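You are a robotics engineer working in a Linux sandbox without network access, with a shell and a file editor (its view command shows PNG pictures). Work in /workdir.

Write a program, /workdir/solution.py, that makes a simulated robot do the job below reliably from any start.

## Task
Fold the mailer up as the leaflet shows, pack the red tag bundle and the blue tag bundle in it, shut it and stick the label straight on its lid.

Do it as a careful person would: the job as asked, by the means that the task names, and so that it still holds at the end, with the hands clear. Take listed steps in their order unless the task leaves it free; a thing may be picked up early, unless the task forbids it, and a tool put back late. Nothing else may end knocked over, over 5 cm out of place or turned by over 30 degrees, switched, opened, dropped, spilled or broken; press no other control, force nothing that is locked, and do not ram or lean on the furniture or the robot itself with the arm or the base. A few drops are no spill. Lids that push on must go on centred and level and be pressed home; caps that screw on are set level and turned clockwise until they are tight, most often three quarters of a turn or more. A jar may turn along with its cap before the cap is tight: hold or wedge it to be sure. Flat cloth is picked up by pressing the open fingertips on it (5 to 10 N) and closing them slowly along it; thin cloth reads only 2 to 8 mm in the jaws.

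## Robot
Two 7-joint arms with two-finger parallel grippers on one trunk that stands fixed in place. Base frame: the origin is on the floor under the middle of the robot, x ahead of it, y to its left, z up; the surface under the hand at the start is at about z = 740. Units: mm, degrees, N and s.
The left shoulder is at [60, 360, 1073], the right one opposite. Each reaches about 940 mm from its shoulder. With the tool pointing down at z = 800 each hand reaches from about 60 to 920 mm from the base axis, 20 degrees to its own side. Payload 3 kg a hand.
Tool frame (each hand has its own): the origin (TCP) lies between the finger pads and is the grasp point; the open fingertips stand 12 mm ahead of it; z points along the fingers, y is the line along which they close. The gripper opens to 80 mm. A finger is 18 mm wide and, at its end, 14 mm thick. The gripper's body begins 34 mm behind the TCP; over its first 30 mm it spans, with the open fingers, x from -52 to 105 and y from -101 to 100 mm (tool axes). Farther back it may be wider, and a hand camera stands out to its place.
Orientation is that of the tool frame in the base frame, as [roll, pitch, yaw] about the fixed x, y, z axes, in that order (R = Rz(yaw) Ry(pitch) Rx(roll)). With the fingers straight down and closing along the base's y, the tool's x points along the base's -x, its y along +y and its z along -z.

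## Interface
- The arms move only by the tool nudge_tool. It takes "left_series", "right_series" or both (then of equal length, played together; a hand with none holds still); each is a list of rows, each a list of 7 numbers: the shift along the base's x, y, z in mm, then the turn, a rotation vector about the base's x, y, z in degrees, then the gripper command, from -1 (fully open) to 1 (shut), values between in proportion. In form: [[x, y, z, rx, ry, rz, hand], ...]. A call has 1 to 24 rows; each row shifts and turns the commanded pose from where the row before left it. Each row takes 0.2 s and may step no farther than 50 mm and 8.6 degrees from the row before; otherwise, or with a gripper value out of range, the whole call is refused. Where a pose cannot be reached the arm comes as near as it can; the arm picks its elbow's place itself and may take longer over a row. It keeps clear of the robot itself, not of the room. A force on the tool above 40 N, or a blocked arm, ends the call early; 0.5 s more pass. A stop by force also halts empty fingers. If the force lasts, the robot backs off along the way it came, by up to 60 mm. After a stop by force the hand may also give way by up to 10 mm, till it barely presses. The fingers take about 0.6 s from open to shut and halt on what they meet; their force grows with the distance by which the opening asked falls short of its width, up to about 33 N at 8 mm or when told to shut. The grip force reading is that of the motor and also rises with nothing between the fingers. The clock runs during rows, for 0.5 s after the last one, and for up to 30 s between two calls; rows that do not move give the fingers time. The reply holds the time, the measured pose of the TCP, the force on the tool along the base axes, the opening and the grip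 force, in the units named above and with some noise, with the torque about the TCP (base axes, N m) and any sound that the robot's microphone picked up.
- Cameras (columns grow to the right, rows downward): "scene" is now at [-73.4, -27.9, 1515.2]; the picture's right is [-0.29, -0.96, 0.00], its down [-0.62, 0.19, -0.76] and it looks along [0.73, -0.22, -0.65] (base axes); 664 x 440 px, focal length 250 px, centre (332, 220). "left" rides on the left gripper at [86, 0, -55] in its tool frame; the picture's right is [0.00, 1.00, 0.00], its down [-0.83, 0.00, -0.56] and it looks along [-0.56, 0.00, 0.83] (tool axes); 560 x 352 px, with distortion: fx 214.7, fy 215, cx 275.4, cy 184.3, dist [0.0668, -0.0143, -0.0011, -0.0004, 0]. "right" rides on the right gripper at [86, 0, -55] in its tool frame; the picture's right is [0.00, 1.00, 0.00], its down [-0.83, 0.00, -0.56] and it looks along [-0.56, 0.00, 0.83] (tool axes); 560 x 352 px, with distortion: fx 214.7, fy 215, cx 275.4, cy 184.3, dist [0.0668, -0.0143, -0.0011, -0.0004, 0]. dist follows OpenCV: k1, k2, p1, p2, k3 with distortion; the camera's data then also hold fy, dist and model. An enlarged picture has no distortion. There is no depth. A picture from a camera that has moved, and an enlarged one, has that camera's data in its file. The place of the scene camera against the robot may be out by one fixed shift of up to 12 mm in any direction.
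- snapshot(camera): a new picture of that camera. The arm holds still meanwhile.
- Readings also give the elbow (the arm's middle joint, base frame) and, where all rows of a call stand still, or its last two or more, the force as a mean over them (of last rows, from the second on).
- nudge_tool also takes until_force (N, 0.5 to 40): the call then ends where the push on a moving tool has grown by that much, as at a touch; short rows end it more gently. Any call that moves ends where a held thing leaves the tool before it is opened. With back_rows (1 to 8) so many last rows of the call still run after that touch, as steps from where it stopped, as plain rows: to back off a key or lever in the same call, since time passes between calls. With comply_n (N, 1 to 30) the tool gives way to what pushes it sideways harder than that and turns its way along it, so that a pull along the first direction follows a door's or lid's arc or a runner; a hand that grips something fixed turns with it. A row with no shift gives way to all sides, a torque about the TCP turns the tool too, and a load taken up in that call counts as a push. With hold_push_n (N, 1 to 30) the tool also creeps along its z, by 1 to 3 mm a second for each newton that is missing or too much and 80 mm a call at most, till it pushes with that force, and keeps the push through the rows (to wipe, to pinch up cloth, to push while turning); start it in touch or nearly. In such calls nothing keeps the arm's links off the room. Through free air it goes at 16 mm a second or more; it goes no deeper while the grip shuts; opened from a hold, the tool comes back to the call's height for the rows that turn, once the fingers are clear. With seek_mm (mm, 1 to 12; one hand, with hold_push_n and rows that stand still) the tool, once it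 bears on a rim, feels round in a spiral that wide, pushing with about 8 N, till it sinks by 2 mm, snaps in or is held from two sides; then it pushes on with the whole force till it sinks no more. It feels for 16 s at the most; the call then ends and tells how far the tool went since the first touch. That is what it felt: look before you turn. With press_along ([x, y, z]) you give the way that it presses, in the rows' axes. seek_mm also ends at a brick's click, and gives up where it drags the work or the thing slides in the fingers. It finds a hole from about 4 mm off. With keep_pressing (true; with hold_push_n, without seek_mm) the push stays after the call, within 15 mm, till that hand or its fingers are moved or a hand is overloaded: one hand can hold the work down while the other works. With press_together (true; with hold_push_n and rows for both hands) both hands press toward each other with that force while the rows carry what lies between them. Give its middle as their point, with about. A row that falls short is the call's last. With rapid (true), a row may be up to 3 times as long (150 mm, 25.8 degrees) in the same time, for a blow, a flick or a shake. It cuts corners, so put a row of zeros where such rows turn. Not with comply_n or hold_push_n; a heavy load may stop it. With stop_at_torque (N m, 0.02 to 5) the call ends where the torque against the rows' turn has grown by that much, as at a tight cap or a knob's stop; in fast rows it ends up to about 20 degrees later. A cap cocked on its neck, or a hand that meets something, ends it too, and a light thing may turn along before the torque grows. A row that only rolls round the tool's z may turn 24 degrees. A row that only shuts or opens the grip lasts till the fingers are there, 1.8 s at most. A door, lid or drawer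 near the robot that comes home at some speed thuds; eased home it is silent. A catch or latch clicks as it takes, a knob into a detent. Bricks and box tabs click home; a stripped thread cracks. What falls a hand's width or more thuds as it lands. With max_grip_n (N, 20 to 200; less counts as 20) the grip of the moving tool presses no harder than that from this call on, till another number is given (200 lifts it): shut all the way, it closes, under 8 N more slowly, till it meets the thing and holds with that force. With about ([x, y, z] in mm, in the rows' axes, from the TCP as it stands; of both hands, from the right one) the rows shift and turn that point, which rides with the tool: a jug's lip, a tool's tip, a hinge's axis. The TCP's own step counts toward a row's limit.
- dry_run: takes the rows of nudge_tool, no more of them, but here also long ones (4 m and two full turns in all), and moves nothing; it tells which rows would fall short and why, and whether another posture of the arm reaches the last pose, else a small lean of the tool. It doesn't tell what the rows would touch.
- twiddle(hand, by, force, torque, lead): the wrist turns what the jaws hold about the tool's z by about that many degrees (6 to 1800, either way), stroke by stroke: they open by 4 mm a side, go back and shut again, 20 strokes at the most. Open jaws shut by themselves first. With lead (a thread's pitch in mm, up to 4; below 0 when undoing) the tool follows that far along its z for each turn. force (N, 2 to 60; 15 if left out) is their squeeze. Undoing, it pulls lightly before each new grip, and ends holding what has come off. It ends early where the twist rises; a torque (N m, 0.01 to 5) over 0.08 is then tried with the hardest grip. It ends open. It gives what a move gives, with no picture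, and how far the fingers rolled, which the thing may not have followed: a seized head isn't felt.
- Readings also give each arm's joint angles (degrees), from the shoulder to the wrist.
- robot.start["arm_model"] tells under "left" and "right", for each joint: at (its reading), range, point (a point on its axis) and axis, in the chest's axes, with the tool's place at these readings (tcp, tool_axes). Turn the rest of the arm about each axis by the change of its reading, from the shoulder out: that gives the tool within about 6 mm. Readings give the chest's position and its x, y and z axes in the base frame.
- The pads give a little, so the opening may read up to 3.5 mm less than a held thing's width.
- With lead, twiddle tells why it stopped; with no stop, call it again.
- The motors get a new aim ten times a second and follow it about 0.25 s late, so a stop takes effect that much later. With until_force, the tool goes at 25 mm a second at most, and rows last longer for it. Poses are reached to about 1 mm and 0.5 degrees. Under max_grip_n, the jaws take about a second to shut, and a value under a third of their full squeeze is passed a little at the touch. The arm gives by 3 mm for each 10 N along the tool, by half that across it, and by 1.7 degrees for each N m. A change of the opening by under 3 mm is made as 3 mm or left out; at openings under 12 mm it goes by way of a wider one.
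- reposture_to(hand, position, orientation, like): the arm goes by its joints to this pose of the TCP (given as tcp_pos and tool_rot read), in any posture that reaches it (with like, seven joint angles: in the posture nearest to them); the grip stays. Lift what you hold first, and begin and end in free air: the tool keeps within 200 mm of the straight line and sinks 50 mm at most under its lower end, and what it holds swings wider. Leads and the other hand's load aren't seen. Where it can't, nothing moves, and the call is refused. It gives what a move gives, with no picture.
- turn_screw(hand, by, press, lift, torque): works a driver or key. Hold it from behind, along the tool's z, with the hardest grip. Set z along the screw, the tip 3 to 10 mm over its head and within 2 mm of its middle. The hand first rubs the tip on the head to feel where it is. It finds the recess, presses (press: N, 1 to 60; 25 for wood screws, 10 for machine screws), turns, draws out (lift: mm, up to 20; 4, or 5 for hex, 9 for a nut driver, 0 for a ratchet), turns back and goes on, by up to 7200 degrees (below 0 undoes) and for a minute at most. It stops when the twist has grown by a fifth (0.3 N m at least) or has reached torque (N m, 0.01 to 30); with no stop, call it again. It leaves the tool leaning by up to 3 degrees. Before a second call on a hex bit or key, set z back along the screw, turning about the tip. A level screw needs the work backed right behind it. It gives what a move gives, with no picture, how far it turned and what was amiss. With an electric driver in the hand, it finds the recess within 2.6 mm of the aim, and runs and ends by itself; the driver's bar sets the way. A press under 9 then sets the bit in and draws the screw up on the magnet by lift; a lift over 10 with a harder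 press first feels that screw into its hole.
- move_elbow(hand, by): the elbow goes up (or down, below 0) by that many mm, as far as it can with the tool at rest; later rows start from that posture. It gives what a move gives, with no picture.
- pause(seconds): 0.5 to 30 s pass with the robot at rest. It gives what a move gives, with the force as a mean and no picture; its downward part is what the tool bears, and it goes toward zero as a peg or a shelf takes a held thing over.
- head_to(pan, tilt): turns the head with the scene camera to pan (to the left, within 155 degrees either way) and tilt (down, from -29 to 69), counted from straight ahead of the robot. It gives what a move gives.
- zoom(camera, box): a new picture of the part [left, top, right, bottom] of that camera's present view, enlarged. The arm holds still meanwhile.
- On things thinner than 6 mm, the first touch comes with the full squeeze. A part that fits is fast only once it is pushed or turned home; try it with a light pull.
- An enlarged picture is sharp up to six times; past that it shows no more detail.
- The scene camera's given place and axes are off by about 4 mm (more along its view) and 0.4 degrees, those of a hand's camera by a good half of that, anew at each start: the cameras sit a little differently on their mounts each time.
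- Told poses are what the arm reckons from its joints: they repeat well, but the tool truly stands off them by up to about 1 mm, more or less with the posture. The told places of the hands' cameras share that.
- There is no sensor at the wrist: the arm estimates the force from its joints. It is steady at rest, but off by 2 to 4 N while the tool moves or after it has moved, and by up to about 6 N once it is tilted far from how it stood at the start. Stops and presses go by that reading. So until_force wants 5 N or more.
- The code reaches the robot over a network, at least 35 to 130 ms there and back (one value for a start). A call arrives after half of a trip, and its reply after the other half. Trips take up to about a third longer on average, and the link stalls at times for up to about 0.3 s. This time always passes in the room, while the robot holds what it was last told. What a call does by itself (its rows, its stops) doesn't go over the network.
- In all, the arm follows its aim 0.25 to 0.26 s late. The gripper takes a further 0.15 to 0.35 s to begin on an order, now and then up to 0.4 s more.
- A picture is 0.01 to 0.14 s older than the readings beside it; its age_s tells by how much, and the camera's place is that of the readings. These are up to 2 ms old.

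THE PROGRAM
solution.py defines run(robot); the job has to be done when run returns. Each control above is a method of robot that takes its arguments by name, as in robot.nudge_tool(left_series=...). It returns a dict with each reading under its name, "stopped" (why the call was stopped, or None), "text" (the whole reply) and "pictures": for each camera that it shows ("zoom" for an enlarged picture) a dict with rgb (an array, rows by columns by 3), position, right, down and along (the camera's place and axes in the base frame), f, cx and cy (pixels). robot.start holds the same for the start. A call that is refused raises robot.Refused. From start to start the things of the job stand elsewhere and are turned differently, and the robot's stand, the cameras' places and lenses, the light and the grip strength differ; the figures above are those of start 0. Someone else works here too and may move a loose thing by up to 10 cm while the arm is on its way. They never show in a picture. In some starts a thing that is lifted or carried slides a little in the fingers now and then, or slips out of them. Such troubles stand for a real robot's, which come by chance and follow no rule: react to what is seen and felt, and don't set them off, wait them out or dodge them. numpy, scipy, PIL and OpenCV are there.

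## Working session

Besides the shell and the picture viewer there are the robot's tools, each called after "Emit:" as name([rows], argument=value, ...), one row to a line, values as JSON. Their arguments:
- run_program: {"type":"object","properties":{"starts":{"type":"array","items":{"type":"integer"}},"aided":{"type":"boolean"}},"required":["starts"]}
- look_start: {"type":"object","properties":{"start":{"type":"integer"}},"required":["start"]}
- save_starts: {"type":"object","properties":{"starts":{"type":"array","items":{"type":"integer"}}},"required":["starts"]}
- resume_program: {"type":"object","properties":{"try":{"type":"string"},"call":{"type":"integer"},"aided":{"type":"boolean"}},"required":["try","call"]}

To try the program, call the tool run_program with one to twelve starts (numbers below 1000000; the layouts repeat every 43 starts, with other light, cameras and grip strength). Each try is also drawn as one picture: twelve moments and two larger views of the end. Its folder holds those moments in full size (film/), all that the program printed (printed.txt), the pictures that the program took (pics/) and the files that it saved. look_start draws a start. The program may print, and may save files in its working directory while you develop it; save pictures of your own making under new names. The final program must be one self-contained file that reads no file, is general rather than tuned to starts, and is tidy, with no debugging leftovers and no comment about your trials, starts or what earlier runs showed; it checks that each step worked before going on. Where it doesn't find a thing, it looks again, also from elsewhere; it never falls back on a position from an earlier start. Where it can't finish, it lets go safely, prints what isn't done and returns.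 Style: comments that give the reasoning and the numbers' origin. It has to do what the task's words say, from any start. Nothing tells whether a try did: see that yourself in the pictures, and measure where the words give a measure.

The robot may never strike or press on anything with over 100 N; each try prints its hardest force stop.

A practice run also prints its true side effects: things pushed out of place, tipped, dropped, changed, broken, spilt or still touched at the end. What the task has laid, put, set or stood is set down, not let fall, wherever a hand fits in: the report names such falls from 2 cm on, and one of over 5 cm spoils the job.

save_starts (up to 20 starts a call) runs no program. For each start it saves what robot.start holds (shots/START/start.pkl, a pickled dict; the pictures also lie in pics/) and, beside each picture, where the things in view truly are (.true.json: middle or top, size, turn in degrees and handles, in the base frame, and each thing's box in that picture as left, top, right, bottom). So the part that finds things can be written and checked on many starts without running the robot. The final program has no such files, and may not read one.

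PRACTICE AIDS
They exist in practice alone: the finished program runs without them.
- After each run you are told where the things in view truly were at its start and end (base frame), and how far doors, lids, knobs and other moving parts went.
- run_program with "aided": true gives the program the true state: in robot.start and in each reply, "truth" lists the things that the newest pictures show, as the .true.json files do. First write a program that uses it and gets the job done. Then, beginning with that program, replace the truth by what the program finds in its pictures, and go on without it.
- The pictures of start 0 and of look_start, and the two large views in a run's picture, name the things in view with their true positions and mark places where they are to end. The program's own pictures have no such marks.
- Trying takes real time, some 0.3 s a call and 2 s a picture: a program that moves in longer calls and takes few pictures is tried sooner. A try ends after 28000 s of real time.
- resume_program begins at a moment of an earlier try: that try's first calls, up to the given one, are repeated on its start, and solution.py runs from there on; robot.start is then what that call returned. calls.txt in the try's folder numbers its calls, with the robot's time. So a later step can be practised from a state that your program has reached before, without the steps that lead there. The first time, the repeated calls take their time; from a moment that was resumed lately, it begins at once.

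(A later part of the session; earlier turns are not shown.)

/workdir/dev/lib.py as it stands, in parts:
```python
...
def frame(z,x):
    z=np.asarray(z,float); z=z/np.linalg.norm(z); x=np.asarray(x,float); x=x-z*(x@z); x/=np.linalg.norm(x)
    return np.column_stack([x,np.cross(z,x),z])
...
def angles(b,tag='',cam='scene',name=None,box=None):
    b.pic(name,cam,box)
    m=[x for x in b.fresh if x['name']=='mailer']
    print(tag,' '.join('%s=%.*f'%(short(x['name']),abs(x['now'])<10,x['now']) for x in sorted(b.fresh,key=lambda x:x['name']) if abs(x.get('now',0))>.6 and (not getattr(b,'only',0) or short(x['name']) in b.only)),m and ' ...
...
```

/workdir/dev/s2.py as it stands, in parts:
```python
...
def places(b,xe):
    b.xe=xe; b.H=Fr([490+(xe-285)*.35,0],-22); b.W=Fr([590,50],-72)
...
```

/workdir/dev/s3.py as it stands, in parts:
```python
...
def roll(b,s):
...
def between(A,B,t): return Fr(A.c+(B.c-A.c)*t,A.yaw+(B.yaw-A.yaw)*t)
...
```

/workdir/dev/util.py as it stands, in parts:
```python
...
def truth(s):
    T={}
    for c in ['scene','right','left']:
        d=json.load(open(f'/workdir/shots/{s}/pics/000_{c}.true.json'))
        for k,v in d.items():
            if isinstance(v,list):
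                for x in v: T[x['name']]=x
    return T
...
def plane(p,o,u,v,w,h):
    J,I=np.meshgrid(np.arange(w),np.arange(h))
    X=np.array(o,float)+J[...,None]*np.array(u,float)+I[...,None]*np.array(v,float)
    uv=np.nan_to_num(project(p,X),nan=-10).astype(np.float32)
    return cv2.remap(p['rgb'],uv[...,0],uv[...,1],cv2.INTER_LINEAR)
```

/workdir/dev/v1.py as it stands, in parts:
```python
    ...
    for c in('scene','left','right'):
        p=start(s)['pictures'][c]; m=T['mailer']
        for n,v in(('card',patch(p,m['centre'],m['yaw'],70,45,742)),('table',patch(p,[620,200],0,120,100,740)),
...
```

View /workdir/t.png

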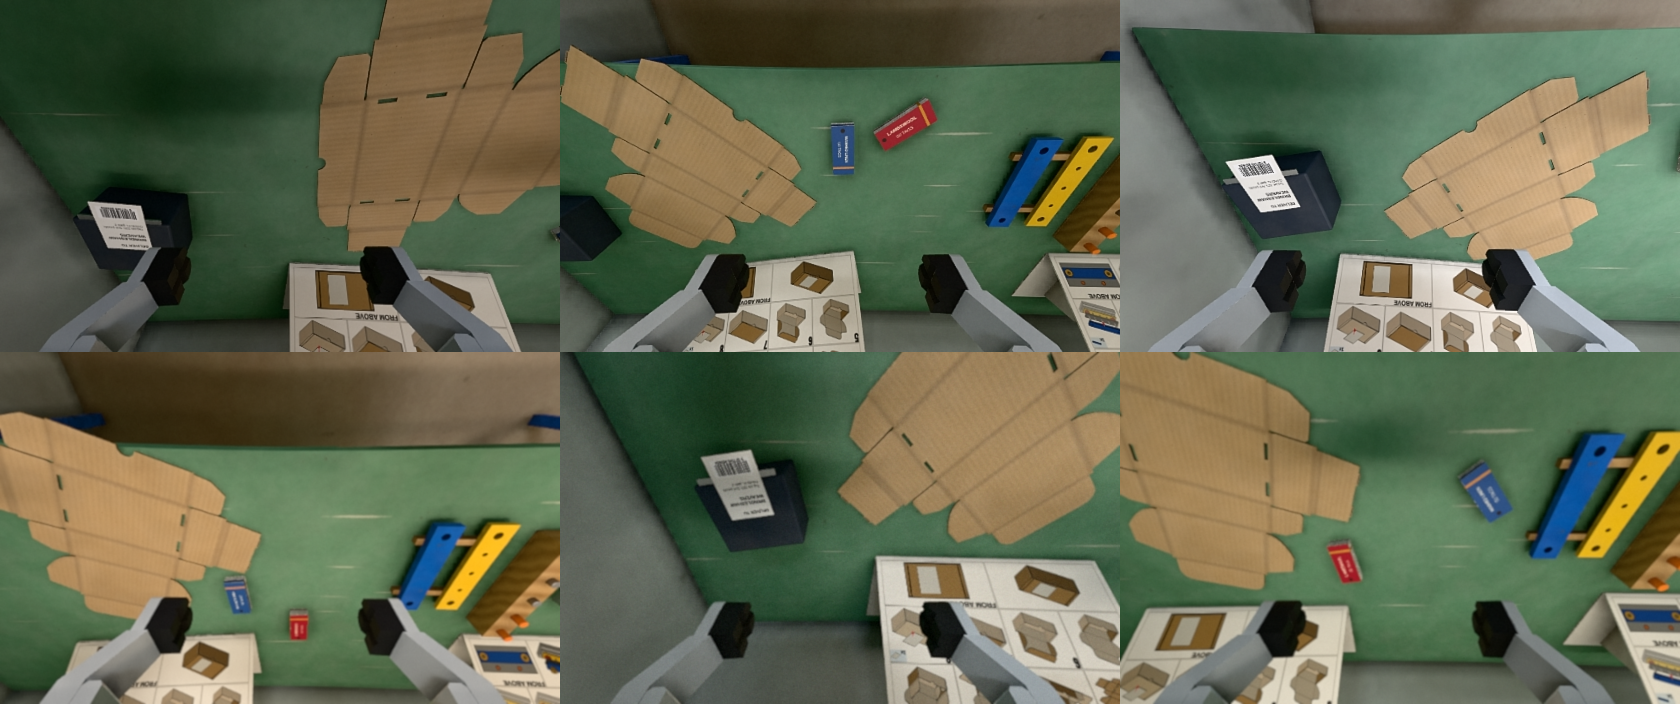

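```bash
mkdir -p /workdir/src; cd /workdir; cat > src/a_geometry.py <<'E'
import math

import cv2
import numpy as np
from scipy import ndimage, optimize
from scipy.spatial.transform import Rotation

TABLE = 740.0       # height of the table top in the base frame
X, Y, Z = np.eye(3)


class Trouble(Exception):
    """A step did not work; the message says what was seen or felt."""


# ------------------------------------------------------------------ geometry

def cos(deg):
    return np.cos(np.radians(deg))


def sin(deg):
    return np.sin(np.radians(deg))


def wrap(deg, period=360):
    return (deg + period / 2) % period - period / 2


def heading(deg):
    return np.array([cos(deg), sin(deg), 0.0])


def turn(axis, deg):
    return Rotation.from_rotvec(np.asarray(axis) * np.radians(deg) / np.linalg.norm(axis)).as_matrix()


def steps(start, end, most):
    """Even steps of at most `most`, without the start and with the end."""
    return np.linspace(start, end, max(1, math.ceil(abs(end - start) / most - 1e-6)) + 1)[1:]


class Frame:
    """A place on the table. Calling it turns its own coordinates (z above the table) into base ones."""

    def __init__(self, x, y, yaw):
        self.x, self.y, self.yaw = float(x), float(y), float(yaw)
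        self.origin = np.array([x, y, TABLE])
        self.axes = np.array([heading(yaw), heading(yaw + 90), Z]).T

    def __call__(self, x, y, z=0.0):
        return self.origin + self.way(x, y, z)

    def way(self, x, y, z=0.0):
        return self.axes @ np.array([x, y, z], float)

    def to_base(self, points):
        return self.origin + points @ self.axes.T

    def to_own(self, points):
        return (points - self.origin) @ self.axes

    def toward(self, other, share):
        x, y, _ = self.origin + (other.origin - self.origin) * share
        return Frame(x, y, self.yaw + wrap(other.yaw - self.yaw) * share)

    def gap(self, other, radius=100):
        """How far a point that far from the middle moves, at most, between the two places."""
        return np.linalg.norm(other.origin - self.origin) + radius * abs(np.radians(wrap(other.yaw - self.yaw)))

    def __str__(self):
        return f'({self.x:.1f}, {self.y:.1f}) turned {wrap(self.yaw):.1f}'


E
cat > src/b_card.py <<'E'
# ------------------------------------------------------------------ the mailer's shape
# Own axes: origin in the middle of the floor panel, x to the right, y toward the lid.
# All sizes are measured on top views of the flat blank.

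HALF_CARD = 1.25    # half the card's thickness; creases lie this high above the table
DEPTH = 54.0        # from the middle to the front and back creases
WIDTH = 88.3        # from the middle to the side creases
WALL = 57.0         # height of the walls
LID = 104.6         # from the lid's crease to the tuck flap's
RIM = WALL + HALF_CARD


def oblong(x0, x1, y0, y1):
    return [(x0, y0), (x1, y0), (x1, y1), (x0, y1)]


def list_panels():
    """name: (parent, a point on the crease, the axis it folds up about, outline in the flat blank)."""
    ear = [(85, 57.5), (131.5, 57.5), (135.5, 61), (135.5, 94), (111, 108), (85, 109.5)]
    wing = [(77, 114), (88, 116), (100, 125), (110, 138), (125.5, 158), (125.5, 192), (78, 209)]
    tuck = [(-72.5, 215.6), (72.5, 215.6), (72.5, 252), (58, 267), (-58, 267), (-72.5, 252)]
    panels = {'floor': (None, (0, 0), X, oblong(-WIDTH, WIDTH, -DEPTH, DEPTH)),
              'front': ('floor', (0, -DEPTH), -X, oblong(-85, 85, -111, -DEPTH)),
              'back': ('floor', (0, DEPTH), X, oblong(-85, 85, DEPTH, 111)),
              'lid': ('back', (0, 111), X, oblong(-77.5, 77.5, 111, 215.6)),
              'tuck': ('lid', (0, 215.6), X, tuck)}
    for side, s in (('right', 1), ('left', -1)):
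        for name, parent, x, outline in (
                ('front ear', 'front', 85, [(x, -y) for x, y in ear]),
                ('back ear', 'back', 85, ear),
                ('wing', 'lid', 77, wing),
                ('outer', 'floor', WIDTH, oblong(WIDTH, 145.3, -55.7, 55.7)),
                ('top', side + ' outer', 145.3, oblong(145.3, 152, -52, 52)),
                ('inner', side + ' top', 152, oblong(152, 209, -52, 52))):
            panels[f'{side} {name}'] = (parent, (s * x, 0), -s * Y, [(s * u, v) for u, v in outline])
    return panels


PANELS = list_panels()


def panel_poses(folds):
    """One 4 x 4 matrix for each panel, from the flat blank to the mailer folded by these angles."""
    poses = {None: np.eye(4)}
    for name, (parent, point, axis, _) in PANELS.items():
        poses[name] = poses[parent]
        if folds.get(name):
            crease, fold = np.array([*point, HALF_CARD]), np.eye(4)
            fold[:3, :3] = turn(axis, folds[name])
            fold[:3, 3] = crease - fold[:3, :3] @ crease
            poses[name] = poses[parent] @ fold
    return np.array([poses[name] for name in PANELS])


class Shape:
    """Flat faces and points along their borders, each riding on one part (a panel) of a thing."""

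    def __init__(self, outlines, heights, poses=lambda folds: np.eye(4)[None]):
        self.poses, self.faces = poses, []
        border, inside = [], []
        for part, outline in enumerate(np.array(o, float) for o in outlines):
            for z in heights:
                self.faces.append((part, np.c_[outline, np.full(len(outline), z)]))
                for a, b in zip(outline, np.roll(outline, -1, 0)):
                    count = max(1, int(np.linalg.norm(b - a) / 5))
                    along = (b - a) / np.linalg.norm(b - a)
                    border += [(part, *(a + (b - a) * (k + .5) / count), z, *along, 0) for k in range(count)]
            low, high = outline.min(0) + 5, outline.max(0) - 5
            inside += [(part, x, y, max(heights))
                       for x in np.linspace(low[0], high[0], int((high - low)[0] / 20) + 2)
                       for y in np.linspace(low[1], high[1], int((high - low)[1] / 20) + 2)
                       if cv2.pointPolygonTest(outline.astype(np.float32), (x, y), True) > 3]
        self.border, self.inside = np.array(border), np.array(inside)

    def place(self, rows, frame, folds):
        """Base coordinates of rows of (part, x, y, z)."""
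        poses = self.poses(folds)[rows[:, 0].astype(int)]
        return frame.to_base(np.einsum('nij,nj->ni', poses[:, :3, :3], rows[:, 1:4]) + poses[:, :3, 3])

    def polygons(self, frame, folds):
        poses = self.poses(folds)
        return [frame.to_base(face @ poses[part, :3, :3].T + poses[part, :3, 3]) for part, face in self.faces]


MAILER = Shape([panel[3] for panel in PANELS.values()], (0, 2 * HALF_CARD), panel_poses)
BUNDLE = Shape([oblong(-46, 46, -19.5, 19.5)], (0, 6, 11, 17))
LABEL = Shape([oblong(-30, 30, -42.5, 42.5)], (0,))


E
cat > src/c_vision.py <<'E'
# ------------------------------------------------------------------ seeing

class View:
    """A picture, its camera and what its colours say."""

    def __init__(self, data, mount=np.zeros(6)):
        self.data, self.mount = data, mount
        self.height, self.width = data['rgb'].shape[:2]
        self.rgb = cv2.GaussianBlur(data['rgb'].astype(np.float32), (0, 0), .7)
        r, g, b = np.moveaxis(self.rgb + 6, 2, 0)      # the 6 quiets the grain in dark places
        # Log ratios to green do not change with the light's strength. Typical (red, blue):
        # table (-0.3, -0.25), card (0.2, -0.35), red tags (1.2, 0.1), blue tags (-0.4, 0.45), paper (0, 0).
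        red, blue = np.log(r / g), np.log(b / g)
        self.value = self.rgb.max(2)
        self.table = (red < -.1) & (blue < -.06) & (self.value > 15)
        self.card = (red > .07) & (red < .7) & (blue < -.15) & (self.value > 25)
        self.red = (red > .6) & (blue > -.25)
        self.blue = (blue > .27) & (red < 0) & (self.value > 50)
        self.paper = (abs(red - blue) < .16) & (abs(red) < .22) & (self.value > 85)
        self.warmth = r - g

    def camera(self, mount=None):
        """Place and axes of the camera, set right by `mount`: a shift and a turn (degrees) in its own axes."""
        mount = self.mount if mount is None else mount
        axes = np.array([self.data[k] for k in ('right', 'down', 'along')], float)
        return (self.data['position'] + mount[:3] @ axes,
                Rotation.from_rotvec(np.radians(mount[3:])).as_matrix() @ axes)

    def project(self, points, mount=None):
        """Pixels of base points; those behind or far beside the camera land well outside the picture."""
        place, axes = self.camera(mount)
        x, y, z = np.moveaxis((points - place) @ axes.T, -1, 0)
        x, y = x / np.maximum(z, 1), y / np.maximum(z, 1)
        if self.data.get('dist') is not None:
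            k1, k2, p1, p2, k3 = self.data['dist']
            r2 = np.minimum(x * x + y * y, 3)
            scale = 1 + r2 * (k1 + r2 * (k2 + r2 * k3))
            cx, cy = np.clip(x, -2, 2), np.clip(y, -2, 2)
            x, y = (x * scale + 2 * p1 * cx * cy + p2 * (r2 + 2 * cx * cx),
                    y * scale + 2 * p2 * cx * cy + p1 * (r2 + 2 * cy * cy))
        f = self.data['f']
        return np.stack([self.data['cx'] + f * x, self.data['cy'] + self.data.get('fy', f) * y], -1)

    @staticmethod
    def sample(image, pixels):
        return ndimage.map_coordinates(image.astype(np.float32), [pixels[..., 1], pixels[..., 0]], order=1)

    def cover(self, polygons):
        """The pixels that these faces cover."""
        mask = np.zeros((self.height, self.width), np.uint8)
        for polygon in polygons:
            rim = np.concatenate([np.linspace(a, b, 4, endpoint=False) for a, b in zip(polygon, np.roll(polygon, -1, 0))])
            cv2.fillPoly(mask, [np.round(np.clip(self.project(rim), -2e4, 2e4) * 16).astype(np.int32)], 1, shift=4)
        return mask

    def from_above(self, image, z=0.0):
        """The image as it lies on the level z above the table, on the grid MAP."""
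        return self.sample(image, self.project(MAP + Z * z))


CELL = 3.0          # mm; about one pixel of the scene camera on the table
MAP = np.stack([*np.meshgrid(np.arange(150, 1100, CELL), np.arange(-750, 700, CELL), indexing='ij')], -1)
MAP = np.dstack([MAP, np.full(MAP.shape[:2], TABLE)])


def search(view, score, shape, folds, guess, reach, swing):
    """The place within `reach` mm and `swing` degrees of the guess where the shape covers most of `score`."""
    points = shape.place(shape.inside, Frame(0, 0, 0), folds) - Z * TABLE
    while reach > 3:
        shifts = np.linspace(-reach, reach, 2 * int(np.clip(reach / 22, 4, 20)) + 1)
        shifts = np.array([(guess.x + x, guess.y + y, TABLE) for x in shifts for y in shifts])
        turns = np.linspace(-swing, swing, 2 * int(np.clip(swing / 10, 3, 18)) + 1)
        means = np.array([view.sample(score, view.project(
            shifts[:, None] + points @ Frame(0, 0, guess.yaw + a).axes.T)).mean(1) for a in turns])
        # Near-equal places are averaged, because the points keep off the border and so leave some play.
        a, k = np.unravel_index(means.argmax(), means.shape)
        close = np.argwhere(means >= means.max() - .002)
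        close = close[(abs(close[:, 0] - a) <= 2) & (np.linalg.norm(shifts[close[:, 1]] - shifts[k], axis=1) < 25)]
        guess = Frame(*shifts[close[:, 1], :2].mean(0), guess.yaw + turns[close[:, 0]].mean())
        reach, swing = 1.2 * (shifts[1, 1] - shifts[0, 1]), 1.2 * (turns[1] - turns[0])
    return guess, means.max()


def match_border(view, shape, frame, folds, colours, reach):
    """Pair the shape's outline in the picture with steps from the thing's colour to its ground's.

    Gives the border rows that found a step within `reach` pixels, the step's pixel and the way across it.
    """
    thing, ground, contrast = colours(view)
    rows = shape.border
    pixels = view.project(shape.place(rows, frame, folds))
    along = view.project(shape.place(np.c_[rows[:, 0], rows[:, 1:4] + rows[:, 4:]], frame, folds)) - pixels
    across = along[:, ::-1] * (1, -1) / np.maximum(np.linalg.norm(along, axis=1), 1e-6)[:, None]
    cover = view.cover(shape.polygons(frame, folds))
    ahead, behind = view.sample(cover, pixels + 1.6 * across), view.sample(cover, pixels - 1.6 * across)
    across *= np.sign(behind - ahead)[:, None]
    keep = (abs(ahead - behind) > .6) & (abs(pixels - (view.width / 2, view.height / 2)) <
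                                         (view.width / 2 - 6, view.height / 2 - 6)).all(1)
    rows, pixels, across = rows[keep], pixels[keep], across[keep]
    offsets = np.arange(-reach - 5, reach + 5.1, .5)
    line = pixels[:, None] + offsets[:, None] * across[:, None]
    thing, ground, contrast = (view.sample(image, line) for image in (thing, ground, contrast))
    # At each offset: the thing 2 to 5 pixels inward, its ground as far outward, and the level midway between.
    count = len(offsets) - 20
    inward = lambda a: np.mean([a[:, k:k + count] for k in range(0, 7, 2)], 0)
    outward = lambda a: np.mean([a[:, k:k + count] for k in range(14, 21, 2)], 0)
    level = contrast[:, 10:-10] - (inward(contrast) + outward(contrast)) / 2
    good = (inward(thing) > .6) & (outward(ground) > .6)
    crossing = good[:, :-1] & (level[:, :-1] > 0) & (level[:, 1:] <= 0)
    offsets = offsets[10:-11] + .5 * level[:, :-1] / np.maximum(level[:, :-1] - level[:, 1:], 1e-6)
    nearest = np.where(crossing, abs(offsets), np.inf).argmin(1)
    offsets, found = offsets[np.arange(len(rows)), nearest], crossing.any(1)
    return rows[found], (pixels + offsets[:, None] * across)[found], across[found]


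def card_on_table(view):
    return view.card, view.table, view.warmth


class Fit:
    """A shape laid on its outline in some views.

    `loose` gives, for each fold to be measured along with the place, how many degrees its guess may be off.
    With `mounts` (one camera name for each view) those cameras' mounting errors are solved for too.
    """

    def __init__(self, views, shape, frame, folds=None, loose=None, colours=card_on_table,
                 reaches=(12, 6, 3, 2), mounts=()):
        folds, loose, names = folds or {}, loose or {}, sorted(set(mounts))
        start = np.array([frame.x, frame.y, frame.yaw, *(folds[k] for k in loose), *np.zeros(6 * len(names))])
        # A hand camera is said to be off by about 2 mm and 0.25 degrees.
        spread = np.array([30, 30, 15, *loose.values(), *[2, 2, 3, .25, .25, .25] * len(names)])

        def unpack(state):
            self.frame = Frame(*state[:3])
            self.folds = {**folds, **dict(zip(loose, state[3:]))}
            self.mounts = dict(zip(names, state[3 + len(loose):].reshape(-1, 6)))
            for view, name in zip(views, mounts):
                view.mount = self.mounts[name]

        def misses(state):
            unpack(state)
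            return np.concatenate([
                ((view.project(shape.place(rows, self.frame, self.folds)) - pixels) * across).sum(1)
                for view, (rows, pixels, across) in zip(views, pairs)])

        state = start
        for reach in reaches:
            unpack(state)
            pairs = [match_border(view, shape, self.frame, self.folds, colours, reach) for view in views]
            # Neighbouring points err alike, so each counts for less than its half pixel of scatter suggests.
            state = optimize.least_squares(
                lambda s: np.r_[misses(s) / 2, (s - start) / spread], state,
                loss='soft_l1', f_scale=reach / 8, x_scale=spread, max_nfev=12).x
        close = abs(misses(state)) < 1.2
        parts = np.concatenate([rows[:, 0] for rows, _, _ in pairs]).astype(int)
        self.support = int(close.sum())
        self.seen = dict(zip(PANELS, np.bincount(parts[close], minlength=len(PANELS))))
        # The share of the thing's surface where the ground shows instead: near zero if the fit is right.
        inside = shape.place(shape.inside, self.frame, self.folds)
        self.bare = max(view.sample(colours(view)[1], view.project(inside)).mean() for view in views)


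E
cat > dev/load.py <<'E'
import sys,time; sys.path.insert(0,'/workdir/dev')
from util import *
import glob
for _f in sorted(glob.glob('/workdir/src/[a-y]_*.py')): exec(compile(open(_f).read(),_f,'exec'))
np.set_printoptions(precision=2,suppress=True,linewidth=170)
def draw(view,shape,frame,folds={},col=(255,0,255),im=None,k=1):
    im=cv2.resize(view.data['rgb'],None,fx=k,fy=k,interpolation=cv2.INTER_CUBIC) if im is None else im
    for u in view.project(shape.place(shape.border,frame,folds)):
        if abs(u).max()<3000: cv2.circle(im,tuple(np.round((u+.5)*k-.5).astype(int).tolist()),0,col,-1)
    return im
def sheet(ims,cols,name='/workdir/t.png'):
    h=max(i.shape[0] for i in ims); w=max(i.shape[1] for i in ims); W=np.zeros((h*((len(ims)+cols-1)//cols),w*cols,3),np.uint8)
    for k,i in enumerate(ims): W[h*(k//cols):h*(k//cols)+i.shape[0],w*(k%cols):w*(k%cols)+i.shape[1]]=i
    Image.fromarray(W).save(name)
E
cat > dev/v2.py <<'E'
exec(open('/workdir/dev/load.py').read())
acc=0;n=0
g=np.stack([*np.meshgrid(np.arange(-220,220.1,.5),np.arange(280,-125,-.5))],-1); g=np.dstack([g,np.full(g.shape[:2],1.25)])
for s in range(43):
    m=truth(s)['mailer']; T=Frame(*m['centre'][:2],m['yaw']); o=[]
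    for c in('scene','left','right'):
        v=View(start(s)['pictures'][c]); f=Fit([v],MAILER,T)
        if f.support>150:
            o.append('%s %5.1f %5.1f %4.1f n%d b%.2f'%(c[0],f.frame.x-T.x,f.frame.y-T.y,f.frame.yaw-T.yaw,f.support,f.bare))
            if c!='scene':
                uv=v.project(f.frame.to_base(g)); a=v.sample(v.card,uv); t=v.sample(v.table,uv); acc=acc+np.dstack([a,t]); n+=1
    if s%3==0: print(s,*o,sep=' | ')
p=acc[...,0]/np.maximum(acc.sum(2),1e-3); np.save('/tmp/avg.npy',p)
im=np.repeat((p*255).astype(np.uint8)[...,None],3,2)
for part,face in MAILER.faces: cv2.polylines(im,[np.round(np.c_[(face[:,0]+220)*2,(280-face[:,1])*2]).astype(np.int32)],True,(255,0,0))
Image.fromarray(im).resize((1320,1215),Image.LANCZOS).save('t.png')
E
time python3 dev/v2.py
```

```text
0 | s  16.2  -8.0  0.3 n459 b0.00 | l  -0.2  -1.3  0.4 n318 b0.00 | r   2.4  -2.3 -0.2 n411 b0.00
3 | s   2.4   1.0 -0.2 n541 b0.00 | l   4.7  -5.4 -0.1 n320 b0.00 | r  -2.9   0.6 -0.1 n272 b0.00
6 | s  11.0  -5.9  0.2 n488 b0.00 | r   3.7   0.4  0.2 n198 b0.00
9 | s   1.6  -1.1 -0.1 n529 b0.00 | l  -1.8  -1.6  0.0 n313 b0.00
12 | s  19.2  -0.9  0.4 n439 b0.00 | l   2.9  -2.3  0.3 n399 b0.00 | r   1.5   3.3  0.2 n488 b0.00
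15 | s  11.2  -2.5  0.5 n490 b0.00 | r  -1.5   0.1  0.3 n310 b0.00
18 | s   7.3   9.3 -0.4 n436 b0.00 | l  -2.2   3.2 -0.2 n289 b0.01 | r   3.3  -0.3 -0.2 n262 b0.00
21 | s  -1.8  12.1 -0.4 n501 b0.00 | l   4.9  -1.0 -0.3 n366 b0.00 | r  -2.9   1.6 -0.1 n319 b0.01
24 | s   8.4  -1.8 -0.4 n387 b0.00 | l  -3.5   6.3 -0.3 n230 b0.00 | r  -4.4   2.5 -0.6 n274 b0.00
27 | s  -1.3   1.2 -0.3 n439 b0.00 | r  -2.8  -2.3 -0.4 n235 b0.00
30 | s   0.4   2.0 -0.4 n551 b0.01 | r   0.5   0.8 -0.2 n284 b0.00
33 | s   2.9  12.2 -0.3 n530 b0.00 | l   0.1   5.0 -0.2 n154 b0.01 | r   1.9   2.2 -0.4 n259 b0.00
36 | s  16.7  -2.5 -0.4 n473 b0.00 | l  -0.8  -1.8  0.3 n237 b0.00 | r  -0.7   1.9  0.5 n447 b0.00
39 | s  -0.1  -2.1 -0.6 n480 b0.00 | r   0.8   1.9 -0.5 n218 b0.00
42 | s  18.1 -10.7 -0.1 n447 b0.00 | l  -1.2   0.5 -0.9 n217 b0.00 | r  -1.1   2.1 -0.2 n329 b0.00
real	0m13.552s
user	0m12.706s
sys	0m0.456s
```

View /workdir/t.png

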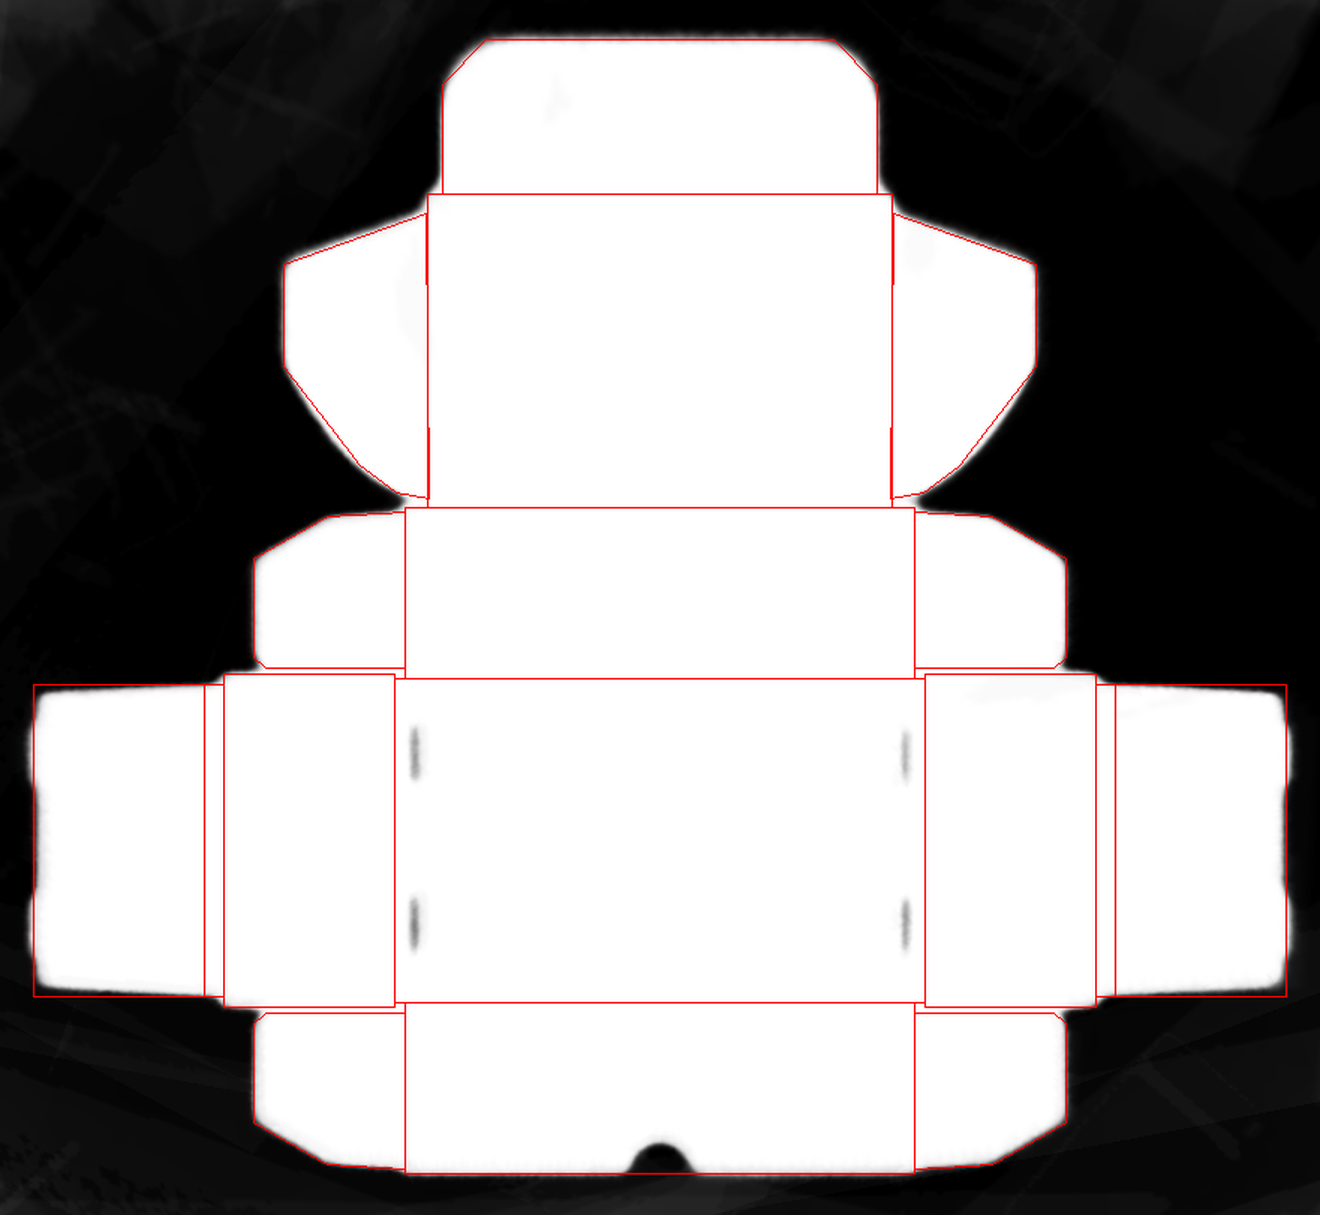

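```bash
cd /workdir; python3 - <<'E'
s=open('src/b_card.py').read()
s=s.replace("wing = [(77, 114), (88, 116), (100, 125), (110, 138), (125.5, 158), (125.5, 192), (78, 209)]","wing = [(77, 114), (88, 115.5), (100, 124), (111, 138), (125.5, 158), (125.5, 192.5), (77, 210)]")
s=s.replace("oblong(152, 209, -52, 52))","[(152, -52), (209, -49), (209, 49), (152, 52)])")
s=s.replace("""BUNDLE = Shape([oblong(-46, 46, -19.5, 19.5)], (0, 6, 11, 17))
LABEL = Shape([oblong(-30, 30, -42.5, 42.5)], (0,))
""","""

def level_pose(folds):
    \"\"\"Pose of a flat face at the height folds['z'], tipped about its y axis by folds['tip'].\"\"\"
    pose = np.eye(4)
    pose[:3, :3], pose[2, 3] = turn(Y, folds.get('tip', 0)), folds['z']
    return pose[None]


BUNDLE = Shape([oblong(-46, 46, -19.5, 19.5)], (0,), level_pose)    # the top tag
LABEL = Shape([oblong(-30, 30, -42.5, 42.5)], (0,), level_pose)     # its text reads upright from -y
BUNDLE_HEIGHT = 17.0
FEEDER_HEIGHT = 75.0
""").replace("def __init__(self, outlines, heights, poses=lambda folds: np.eye(4)[None]):","def __init__(self, outlines, heights, poses):")
open('src/b_card.py','w').write(s)
E
cat >> src/c_vision.py <<'E'
def patches(mask):
    """(frame, length, width) of each patch of a mask on the grid MAP; the frame's x runs along the length."""
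    mask = cv2.morphologyEx(mask.astype(np.uint8), cv2.MORPH_CLOSE, np.ones((5, 5), np.uint8))   # closes over print
    mask = cv2.morphologyEx(mask, cv2.MORPH_OPEN, np.ones((3, 3), np.uint8))
    labels, count = ndimage.label(mask)
    for k in range(1, count + 1):
        (x, y), (a, b), yaw = cv2.minAreaRect(MAP[labels == k][:, :2].astype(np.float32))
        yield Frame(x, y, yaw + 90 * (b > a)), max(a, b) + CELL, min(a, b) + CELL


def see_edge(view):
    """x of the table's front edge, which runs square to the robot; None if too little of it shows."""
    green = ndimage.binary_erosion(view.from_above(view.table) > .5, np.ones((5, 1)), origin=(-2, 0))
    in_view = view.from_above(np.ones_like(view.table)) > .5
    columns = [k for k in np.flatnonzero(green.any(0)) if abs(MAP[0, k, 1]) < 500
               and in_view[max(green[:, k].argmax() - 4, 0), k]]
    if len(columns) < 40:
        return None
    # Things that hang over the edge or hide it only ever put the first green farther off.
    x = np.percentile(MAP[green[:, columns].argmax(0), 0, 0], 25) - CELL / 2
    # From in front, the green begins at the foot of the top's front face.
    place = view.camera()[0]
    return x + max(x - place[0], 0) * TOP_THICKNESS / (place[2] - TABLE)


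def see_bundle(view, colour, edge):
    """Frame of the bundle of that colour, told by its size from other red and blue things; or None."""
    found = [(abs(length - 92) + abs(width - 39), frame) for frame, length, width
             in patches(view.from_above(getattr(view, colour), BUNDLE_HEIGHT) > .5)
             if 60 < length < 112 and 25 < width < 56 and frame.x > edge - 20]
    return fit_bundle(view, colour, min(found, key=lambda f: f[0])[1], BUNDLE_HEIGHT).frame if found else None


def fit_bundle(view, colour, frame, z, loose=None):
    mask = getattr(view, colour)
    channel = view.rgb[..., 0 if colour == 'red' else 2]
    return Fit([view], BUNDLE, frame, {'z': z, 'tip': 0}, loose,
               lambda v: (mask, ~mask, channel - v.rgb[..., 1]), (12, 6, 3))


def fit_label(view, frame, z):
    return Fit([view], LABEL, frame, {'z': z}, None,
               lambda v: (v.paper, ~v.paper, v.rgb.min(2)), (8, 4, 2))


def see_label(view):
    """Frame of the label, with its free end toward -y; or None. It is the white patch on a near-black block."""
    dark = view.from_above(view.value, FEEDER_HEIGHT) < .45 * np.median(view.value[view.table])
    best, most = None, .4
    for frame, length, width in patches(view.from_above(view.paper, FEEDER_HEIGHT) > .5):
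        for yaw in (frame.yaw - 90, frame.yaw + 90) * (62 < length < 112 and 45 < width < 100):
            guess = Frame(frame.x, frame.y, yaw)
            # The block's top shows beside the label's fixed half and beyond that end.
            own = guess.to_own(MAP)
            top = (abs(own[..., 0]) < 50) & (abs(own[..., 1] - 40) < 40) & ((abs(own[..., 0]) > 36) | (own[..., 1] > 50))
            if top.any() and dark[top].mean() > most:
                best, most = guess, dark[top].mean()
    return best and fit_label(view, best, FEEDER_HEIGHT).frame


def see_blank(view, edge):
    """Fit of the flat blank, wherever it lies on the table; or None."""
    # The floor is as brown as the card, so what lies before the edge counts neither for nor against a place.
    top = np.zeros(view.table.shape, np.uint8)
    rim = [(edge, y) for y in np.linspace(-900, 900, 25)] + [(1500, 900), (1500, -900)]
    top = view.cover([np.array([(x, y, TABLE) for x, y in rim])])
    score = view.card * top - view.table.astype(float)
    frame, share = search(view, score, MAILER, {}, Frame(edge + 190, -50, 0), 380, 180)
    fit = Fit([view], MAILER, frame)
    return fit if share > .4 and fit.support > 120 and fit.bare < .04 else None


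E
sed -i 's/^X, Y, Z = np.eye(3)/TOP_THICKNESS = 30.0\nX, Y, Z = np.eye(3)/' src/a_geometry.py; sed -i '/top = np.zeros(view.table.shape, np.uint8)/d' src/c_vision.py
cat > dev/v3.py <<'E'
exec(open('/workdir/dev/load.py').read())
import pickle; out={}
for s in range(43):
    T=truth(s); F=lambda n:Frame(*T[n]['centre'][:2],T[n]['yaw']); v=View(start(s)['pictures']['scene']); t=time.time()
    e=see_edge(v); f=see_blank(v,e); o=np.array([f.frame.x-F('mailer').x,f.frame.y-F('mailer').y]) if f else np.zeros(2)
    d=lambda g,n,p=360:'%4.0f %4.0f %4.0f'%(g.x-F(n).x-o[0],g.y-F(n).y-o[1],wrap(g.yaw-F(n).yaw,p)) if g else '     none     '
    # leaflet foot
    pm=cv2.morphologyEx((v.from_above(v.paper)>.5).astype(np.uint8),cv2.MORPH_OPEN,np.ones((3,3),np.uint8))
    near=ndimage.binary_dilation(v.from_above(v.table)>.5,np.ones((5,1)),origin=(-2,0))
    P=MAP[(pm>0)&near&(MAP[...,0]>e+330)&(abs(MAP[...,1]+60)<330)&(MAP[...,0]<e+560)][:,:2]-o
    P=P[np.linalg.norm(P-F('label').origin[:2]*1.1,axis=1)>110]
    out[s]=(e-o[0],P)
    print(s,'e%.0f'%(e-o[0]),'M',d(f and f.frame,'mailer'),'r',d(see_bundle(v,'red',e),'red tag bundle',180),'b',d(see_bundle(v,'blue',e),'blue tag bundle',180),'L',d(see_label(v),'label'),'foot %.0f y%.0f..%.0f'%(np.percentile(P[:,0],3)-e+o[0],*np.percentile(P[:,1],[1,99])) if len(P) else '','%.1fs'%(time.time()-t))
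pickle.dump(out,open('/tmp/lay.pkl','wb'))
E
python3 dev/v3.py
```

```text
0 e384 M    0    0    0 r   -2    4    1 b  -11   -2    1 L    1   -4  179 foot 455 y-319..275 1.4s
1 e436 M    0    0    0 r   -3    4    0 b  188  443  -47 L    2   -6 -180 foot 336 y-370..275 1.4s
2 e385 M    0    0    0 r   -2   -1    0 b   -6   -0    0 L    2    0   -1 foot 449 y-226..218 1.4s
3 e386 M    0    0   -0 r   -1    1    0 b   -7   -1   -0 L   -0    0   -0 foot 386 y-382..260 1.3s
4 e484 M    0    0   -0 r   -1    1   -1 b   -3    2   -1 L   -3   -6  179 foot 418 y-360..276 1.4s
5 e388 M    0    0   -1 r   -2    0   -1 b   -2   -1   -0 L   -1    1 -179 foot 437 y-376..74 1.3s
6 e284 M    0    0    0 r   -2    1   -0 b   -2   -2    1 L   -2   -2    0 foot 473 y-378..-6 1.3s
7 e336 M    0    0   -0 r   -2    2    0 b   -0    3    0 L   -1    0   -1 foot 442 y-389..34 1.3s
8 e289 M    0    0   -1 r   13  -15   -0 b    1   -1   -0 L   -1   -2    0 foot 458 y-186..256 1.4s
9 e439 M    0    0   -0 r   -1    2   -0 b  139  525   67 L    0    1  180 foot 342 y-377..244 1.3s
10 e436 M    0    0   -0 r   -2    3    0 b   -3    2   -0 L      none      foot 407 y-321..217 1.3s
11 e386 M    0    0    1 r   -2    1   -1 b   -3    1    1 L    2   -2   -1 foot 452 y-380..262 1.5s
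12 e488 M    0    0    0 r    8  -11    0 b   -9    3   -0 L   -0   -3    1 foot 396 y-380..262 1.5s
13 e488 M    0    0   -1 r   -0    4    1 b   -3    7   -0 L   -0   -3  180 foot 454 y-373..40 1.5s
14 e378 M    0    0   -1 r    4    4    0 b   -5    6   -0 L   -3   -7   -1 foot 452 y-253..224 1.5s
15 e334 M    0    0    0 r   -2    4    0 b   -6    5    2 L    3   -4    0 foot 426 y-243..219 1.5s
16 e338 M    0    0    0 r   -3    1    1 b   -3   -0    0 L    1   -0    0 foot 336 y-301..264 1.5s
17 e488 M    0    0    0 r   -3    3    0 b  134  620  -58 L    0   -2   -0 foot 342 y-382..266 1.4s
18 e387 M    0    0   -0 r    3    1    0 b   -4    3   -2 L   -2   -4   -0 foot 352 y-381..258 1.4s
19 e386 M    0    0   -0 r   -2    2   -1 b   -6   -1    1 L   -0   -0 -179 foot 428 y-365..253 1.4s
20 e384 M    0    0    0 r   -3    1   -0 b   -4    1   -0 L      none      foot 373 y-360..273 1.3s
21 e387 M    0    0   -0 r   -1    2    0 b    1    1    0 L   -1   -2  179 foot 389 y-396..252 1.4s
22 e288 M    0    0    0 r   -1    4    0 b    1    7    0 L    4   -6  180 foot 461 y-381..198 1.4s
23 e441 M    0    0    0 r   -3   -1   -0 b   -6   -9   -3 L    3    0   -1 foot 447 y-379..258 1.4s
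24 e436 M    0    0   -0 r   -3    4   -0 b  -10    0   -1 L  -18   -5   90 foot 336 y-226..269 1.4s
25 e489 M    0    0    0 r      none      b    2    1    0 L   -2   -3    0 foot 343 y-375..270 1.4s
26 e386 M    0    0   -0 r   -2    2    0 b   -5    1    1 L   -1   -3   -0 foot 440 y-268..181 1.3s
27 e290 M    0    0   -0 r   -3    1    0 b   -8    6    2 L    2   -4   -0 foot 335 y-285..261 1.5s
28 e338 M    0    0    0 r   -3    1    0 b   -3   -1    1 L    1   -1    0 foot 450 y-277..239 1.3s
29 e437 M    0    0   -0 r   -3    2   -0 b   -4    2    0 L      none      foot 465 y-280..198 1.3s
30 e192 M    0    0   -0 r   -1   -2   -0 b   -5   -5    0 L   -1    4   -1 foot 480 y-215..226 1.4s
31 e381 M    0    0   -1 r   -2    4   -0 b   -4    4   -0 L    0   -4 -180 foot 431 y-389..256 1.3s
32 e439 M    0    0    0 r   -4   -2   -0 b   -8   -1    2 L      none      foot 393 y-348..244 1.2s
33 e388 M    0    0   -0 r   -1    1    0 b   -2   -1    1 L   -2   -1  180 foot 449 y-351..99 1.2s
34 e333 M    0    0   -1 r    2    9   -0 b    8    5   -1 L    4   -7  179 foot 489 y-176..262 1.2s
35 e437 M    0    0   -0 r   -1    1   -0 b   -6    2    0 L    1   -4   -1 foot 357 y-374..247 1.2s
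36 e434 M    0    0   -0 r    3    5   -0 b    5    3   -0 L   -5   -4   -1 foot 440 y-358..152 1.2s
37 e438 M    0    0   -0 r   -2   -0    0 b    2    5   -2 L   -1    1   -1 foot 444 y-293..271 1.2s
38 e284 M    0    0   -1 r   -2    2   -0 b    5    4   -0 L    1   -9  180 foot 356 y-349..252 1.3s
39 e336 M    0    0   -1 r    2    2   -0 b    4    2   -0 L   -5   -3   -2 foot 337 y-364..239 1.3s
40 e286 M    0    0   -0 r    2    1   -0 b    1   -1    0 L   -2   -1  180 foot 416 y-316..137 1.2s
41 e337 M    0    0   -0 r   -1    2   -0 b   -8    2    1 L   -4    0  179 foot 442 y-365..185 1.2s
42 e333 M    0    0   -0 r   -5    3   -0 b   -8    2    0 L    0   -3 -179 foot 430 y-374..268 1.2s
```

```bash
cd /workdir; cat > src/d_robot.py <<'E'
# ------------------------------------------------------------------ moving

HANDS = ('left', 'right')
TIP = 12.4          # fingertips ahead of the TCP
FINGER = 14.0       # a fingertip's thickness
SHOULDER = {'left': np.array([60, 360, 1073.]), 'right': np.array([60, -360, 1073.])}


class Pose:
    """Place of the TCP, the tool's axes as columns, and the opening in mm."""

    def __init__(self, place, axes, opening):
        self.place, self.axes, self.opening = np.asarray(place, float), axes, opening

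    def shifted(self, shift):
        return Pose(self.place + shift, self.axes, self.opening)

    def raised(self, height):
        return self.shifted(Z * height)

    def backed(self, distance):
        return self.shifted(-self.axes[:, 2] * distance)

    def opened(self, opening):
        return Pose(self.place, self.axes, opening)

    def turned(self, point, axis, deg):
        rotation = turn(axis, deg)
        return Pose(point + rotation @ (self.place - point), rotation @ self.axes, self.opening)


def tool_axes(pointing, camera):
    """The fingers point along `pointing`, and the hand's camera stands out toward `camera`."""
    z = pointing / np.linalg.norm(pointing)
    x = camera - z * (camera @ z)
    x /= np.linalg.norm(x)
    return np.column_stack([x, np.cross(z, x), z])


def downward(camera, toward=X, lean=0.0):
    """Tool axes pointing down, with the wrist leaning by `lean` degrees `toward` a level direction."""
    return turn(np.cross(Z, toward), lean) @ tool_axes(-Z, camera)


def stretch(hand, pose):
    """Shoulder to wrist, from the arm model: the wrist is 207 behind the TCP and 88 aside; 719 is full stretch."""
    wrist = pose.backed(207).place - SHOULDER[hand]
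    along = wrist @ pose.axes[:, 2]
    return np.hypot(along, np.sqrt(wrist @ wrist - along ** 2) - 88)


class Section:
    """An upright plane across a crease, in which a hand folds: u runs along `way`, h up from `origin`.

    The jaws close in that plane. `roll` leans the wrist toward +u, `pitch` toward the camera's side.
    """

    def __init__(self, origin, way, camera):
        self.origin, self.way, self.camera = origin, way, camera

    def pose(self, u, h, roll, opening, across=0.0, ahead=0.0, pitch=0.0):
        """The point of the tool `across` toward +u and `ahead` of the TCP comes to (u, h)."""
        rolled = turn(np.cross(Z, self.way), roll)
        place = self.origin + self.way * u + Z * h - rolled @ (self.way * across - Z * ahead)
        return Pose(place, rolled @ downward(self.camera, self.camera, pitch), opening)

    def arc(self, radius, fold, *rest, **options):
        """The same for a point on a flap that lay toward -u and is folded up by `fold`."""
        return self.pose(-radius * cos(fold), HALF_CARD + radius * sin(fold), *rest, **options)


class Arms:
    """The robot's controls, with poses in place of rows."""

    def __init__(self, robot):
        self.robot, self.reply, self.heard = robot, robot.start, ''
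        self.aim = {hand: self.pose(hand) for hand in HANDS}
        self.mounts = {camera: np.zeros(6) for camera in (*HANDS, 'scene')}

    def pose(self, hand):
        axes = Rotation.from_euler('xyz', self.reply[hand + '_tool_rot'], degrees=True).as_matrix()
        return Pose(self.reply[hand + '_tcp_pos'], axes, self.opening(hand))

    def opening(self, hand):
        return self.reply[hand + '_gripper_width']

    def force(self, hand):
        return np.array(self.reply[hand + '_wrist_force'])

    def sync(self, *hands):
        """Rows count from the robot's own aim, which drifts from ours; at rest in free air it is the pose."""
        for hand in hands:
            self.aim[hand] = self.pose(hand).opened(self.aim[hand].opening)

    def call(self, control, **arguments):
        self.reply = getattr(self.robot, control)(**arguments)
        self.heard += ''.join(line for line in self.reply['text'].splitlines() if 'heard' in line)
        return self.reply

    def split(self, ways, step, swing):
        """For each hand, its aim and the poses from there on, all hands in step."""
        series = {hand: [self.aim[hand]] for hand in ways}
        for k in range(max(map(len, ways.values()))):
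            legs = {hand: (series[hand][-1], way[min(k, len(way) - 1)]) for hand, way in ways.items()}
            count = max(1, *(math.ceil(max(np.linalg.norm(row[:3]) / step, np.linalg.norm(row[3:6]) / swing) - 1e-6)
                             for row in (self.row(*leg) for leg in legs.values())))
            for hand, (a, b) in legs.items():
                row = np.array(self.row(a, b))
                series[hand] += [Pose(a.place + row[:3] * t,
                                      Rotation.from_rotvec(np.radians(row[3:6]) * t).as_matrix() @ a.axes, b.opening)
                                 for t in np.arange(1, count + 1) / count]
        return series

    @staticmethod
    def row(a, b):
        rotation = np.degrees(Rotation.from_matrix(b.axes @ a.axes.T).as_rotvec())
        return [*map(float, b.place - a.place), *map(float, rotation), float(np.clip(1 - b.opening / 40, -1, 1))]

    def move(self, left=None, right=None, step=40.0, swing=8.0, **options):
        """Take one hand or both through a pose or a list of poses; `step` and `swing` limit each 0.2 s."""
        ways = {hand: way if isinstance(way, list) else [way]
                for hand, way in zip(HANDS, (left, right)) if way is not None}
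        for _ in range(6):
            series = self.split(ways, step, swing)
            for first in range(0, len(series[next(iter(ways))]) - 1, 24):
                part = {hand: poses[first:first + 25] for hand, poses in series.items()}
                reply = self.call('nudge_tool', **options, **{
                    hand + '_series': list(map(self.row, poses, poses[1:])) for hand, poses in part.items()})
                self.aim.update({hand: poses[-1] for hand, poses in part.items()})
                if reply['stopped'] or 'out of reach' in reply['text']:
                    break
            else:
                return
            self.sync(*HANDS)
            if 'left the tool' not in reply['text']:
                raise Trouble(f"the {' and '.join(ways)} hand stopped: {reply['stopped'] or 'out of reach'}")
            # A flap that slides off both fingers also counts as a lost load. Go on from the nearest row;
            # the steps that do carry something check their grip themselves.
            done = np.argmin(sum(np.linalg.norm([self.row(self.pose(hand), pose) for pose in poses], axis=1)
                                 for hand, poses in ((h, [p.opened(40) for p in v]) for h, v in part.items())))
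            ways = {hand: poses[first + done:] + poses[-1:] for hand, poses in series.items()}
        raise Trouble('the moves kept ending early')

    def go(self, hand, way, **options):
        self.move(**{hand: way}, **options)

    def grip(self, hand, opening, rows=4, **options):
        """Set the opening in place; the fingers take up to 0.6 s and start 0.15 to 0.75 s late."""
        self.go(hand, [self.aim[hand].opened(opening)] * rows, **options)

    def settle(self, hand, pose, **options):
        """Come to a pose in free air within a millimetre."""
        self.go(hand, [pose] * 2, **options)
        self.sync(hand)

    def swing_to(self, hand, pose, *postures):
        """Go by the joints, in the first of these postures (seven angles) that the robot accepts."""
        orientation = Rotation.from_matrix(pose.axes).as_euler('xyz', degrees=True)
        for like in postures:
            try:
                reply = self.call('reposture_to', hand=hand, position=pose.place.tolist(),
                                  orientation=orientation.tolist(), like=list(map(float, like)))
            except self.robot.Refused as refusal:
                why = refusal
                continue
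            self.sync(hand)
            if reply['stopped']:
                raise Trouble(f"the {hand} arm stopped: {reply['stopped']}")
            return
        raise Trouble(f'the {hand} arm cannot get there: {why}')

    def wait(self, seconds):
        self.call('pause', seconds=seconds)

    def look(self, camera):
        return View(self.robot.snapshot(camera=camera)['pictures'][camera], self.mounts[camera])

    def zoom(self, view, centre, radius):
        """The scene camera's picture of that much round a point; `view` is a whole one from that camera."""
        middle = view.project(centre)
        half = min(radius * view.data['f'] / np.linalg.norm(centre - view.data['position']), view.width / 2 - 1)
        half = half * np.array([1, view.height / view.width])
        middle = np.clip(middle, half, (view.width - 1, view.height - 1) - half)
        box = [int(v) for v in (*(middle - half), *(middle + half))]
        return View(self.robot.zoom(camera='scene', box=box)['pictures']['zoom'])


E
grep -h "nudge_tool\|heard" -r runs/079_start9/printed.txt | head -3; grep -rh "left the tool" runs/*/printed.txt | sort | uniq -c | sort -rn | head -3;  grep -rh "   ! " runs/0[5-8]*/printed.txt | cut -c1-260 | sed 's/[0-9.]\+/N/g' | sort | uniq -c | sort -rn | head -14
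```

```text
   ! ['heard: click, click', 'stopped in row 7 (left hand): the held thing left the tool; the commanded pose is now the measured one']
      2    ! ['stopped in row 2 (right hand): the held thing left the tool; the commanded pose is now the measured one']
      1    ! ['stopped in row 9 (right hand): the held thing left the tool; the commanded pose is now the measured one']
      1    ! ['stopped in row 5 (left hand): the held thing left the tool; the commanded pose is now the measured one']
      5    ! ['stopped in row N (right hand): the force on the tool passed its limit at N N (the readings are from after the stop); the commanded pose is now the measured one']
      3    ! ['stopped in row N (right hand): the held thing left the tool; the commanded pose is now the measured one']
      2    ! ['right hand out of reach, approached as far as the arm can: row N (row N: the arm would meet the other arm; short by N mm and N degrees)']
      1    ! ['the right forearm leant on something, up to N N', 'stopped in row N (right hand): the arm was blocked (forearm on something outside); the commanded pose is now the measured one']
      1    ! ['stopped in row N (left hand): the held thing left the tool; the commanded pose is now the measured one']
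      1    ! ['stopped in row N (left hand): the force on the tool passed its limit at N N (the readings are from after the stop); the commanded pose is now the measured one']
      1    ! ['left hand out of reach, approached as far as the arm can: row N (row N: the arm would meet the other arm; short by N mm and N degrees)']
      1    ! ['heard: click, click']
      1    ! ['heard: click, click', 'stopped in row N (left hand): the held thing left the tool; the commanded pose is now the measured one']
```

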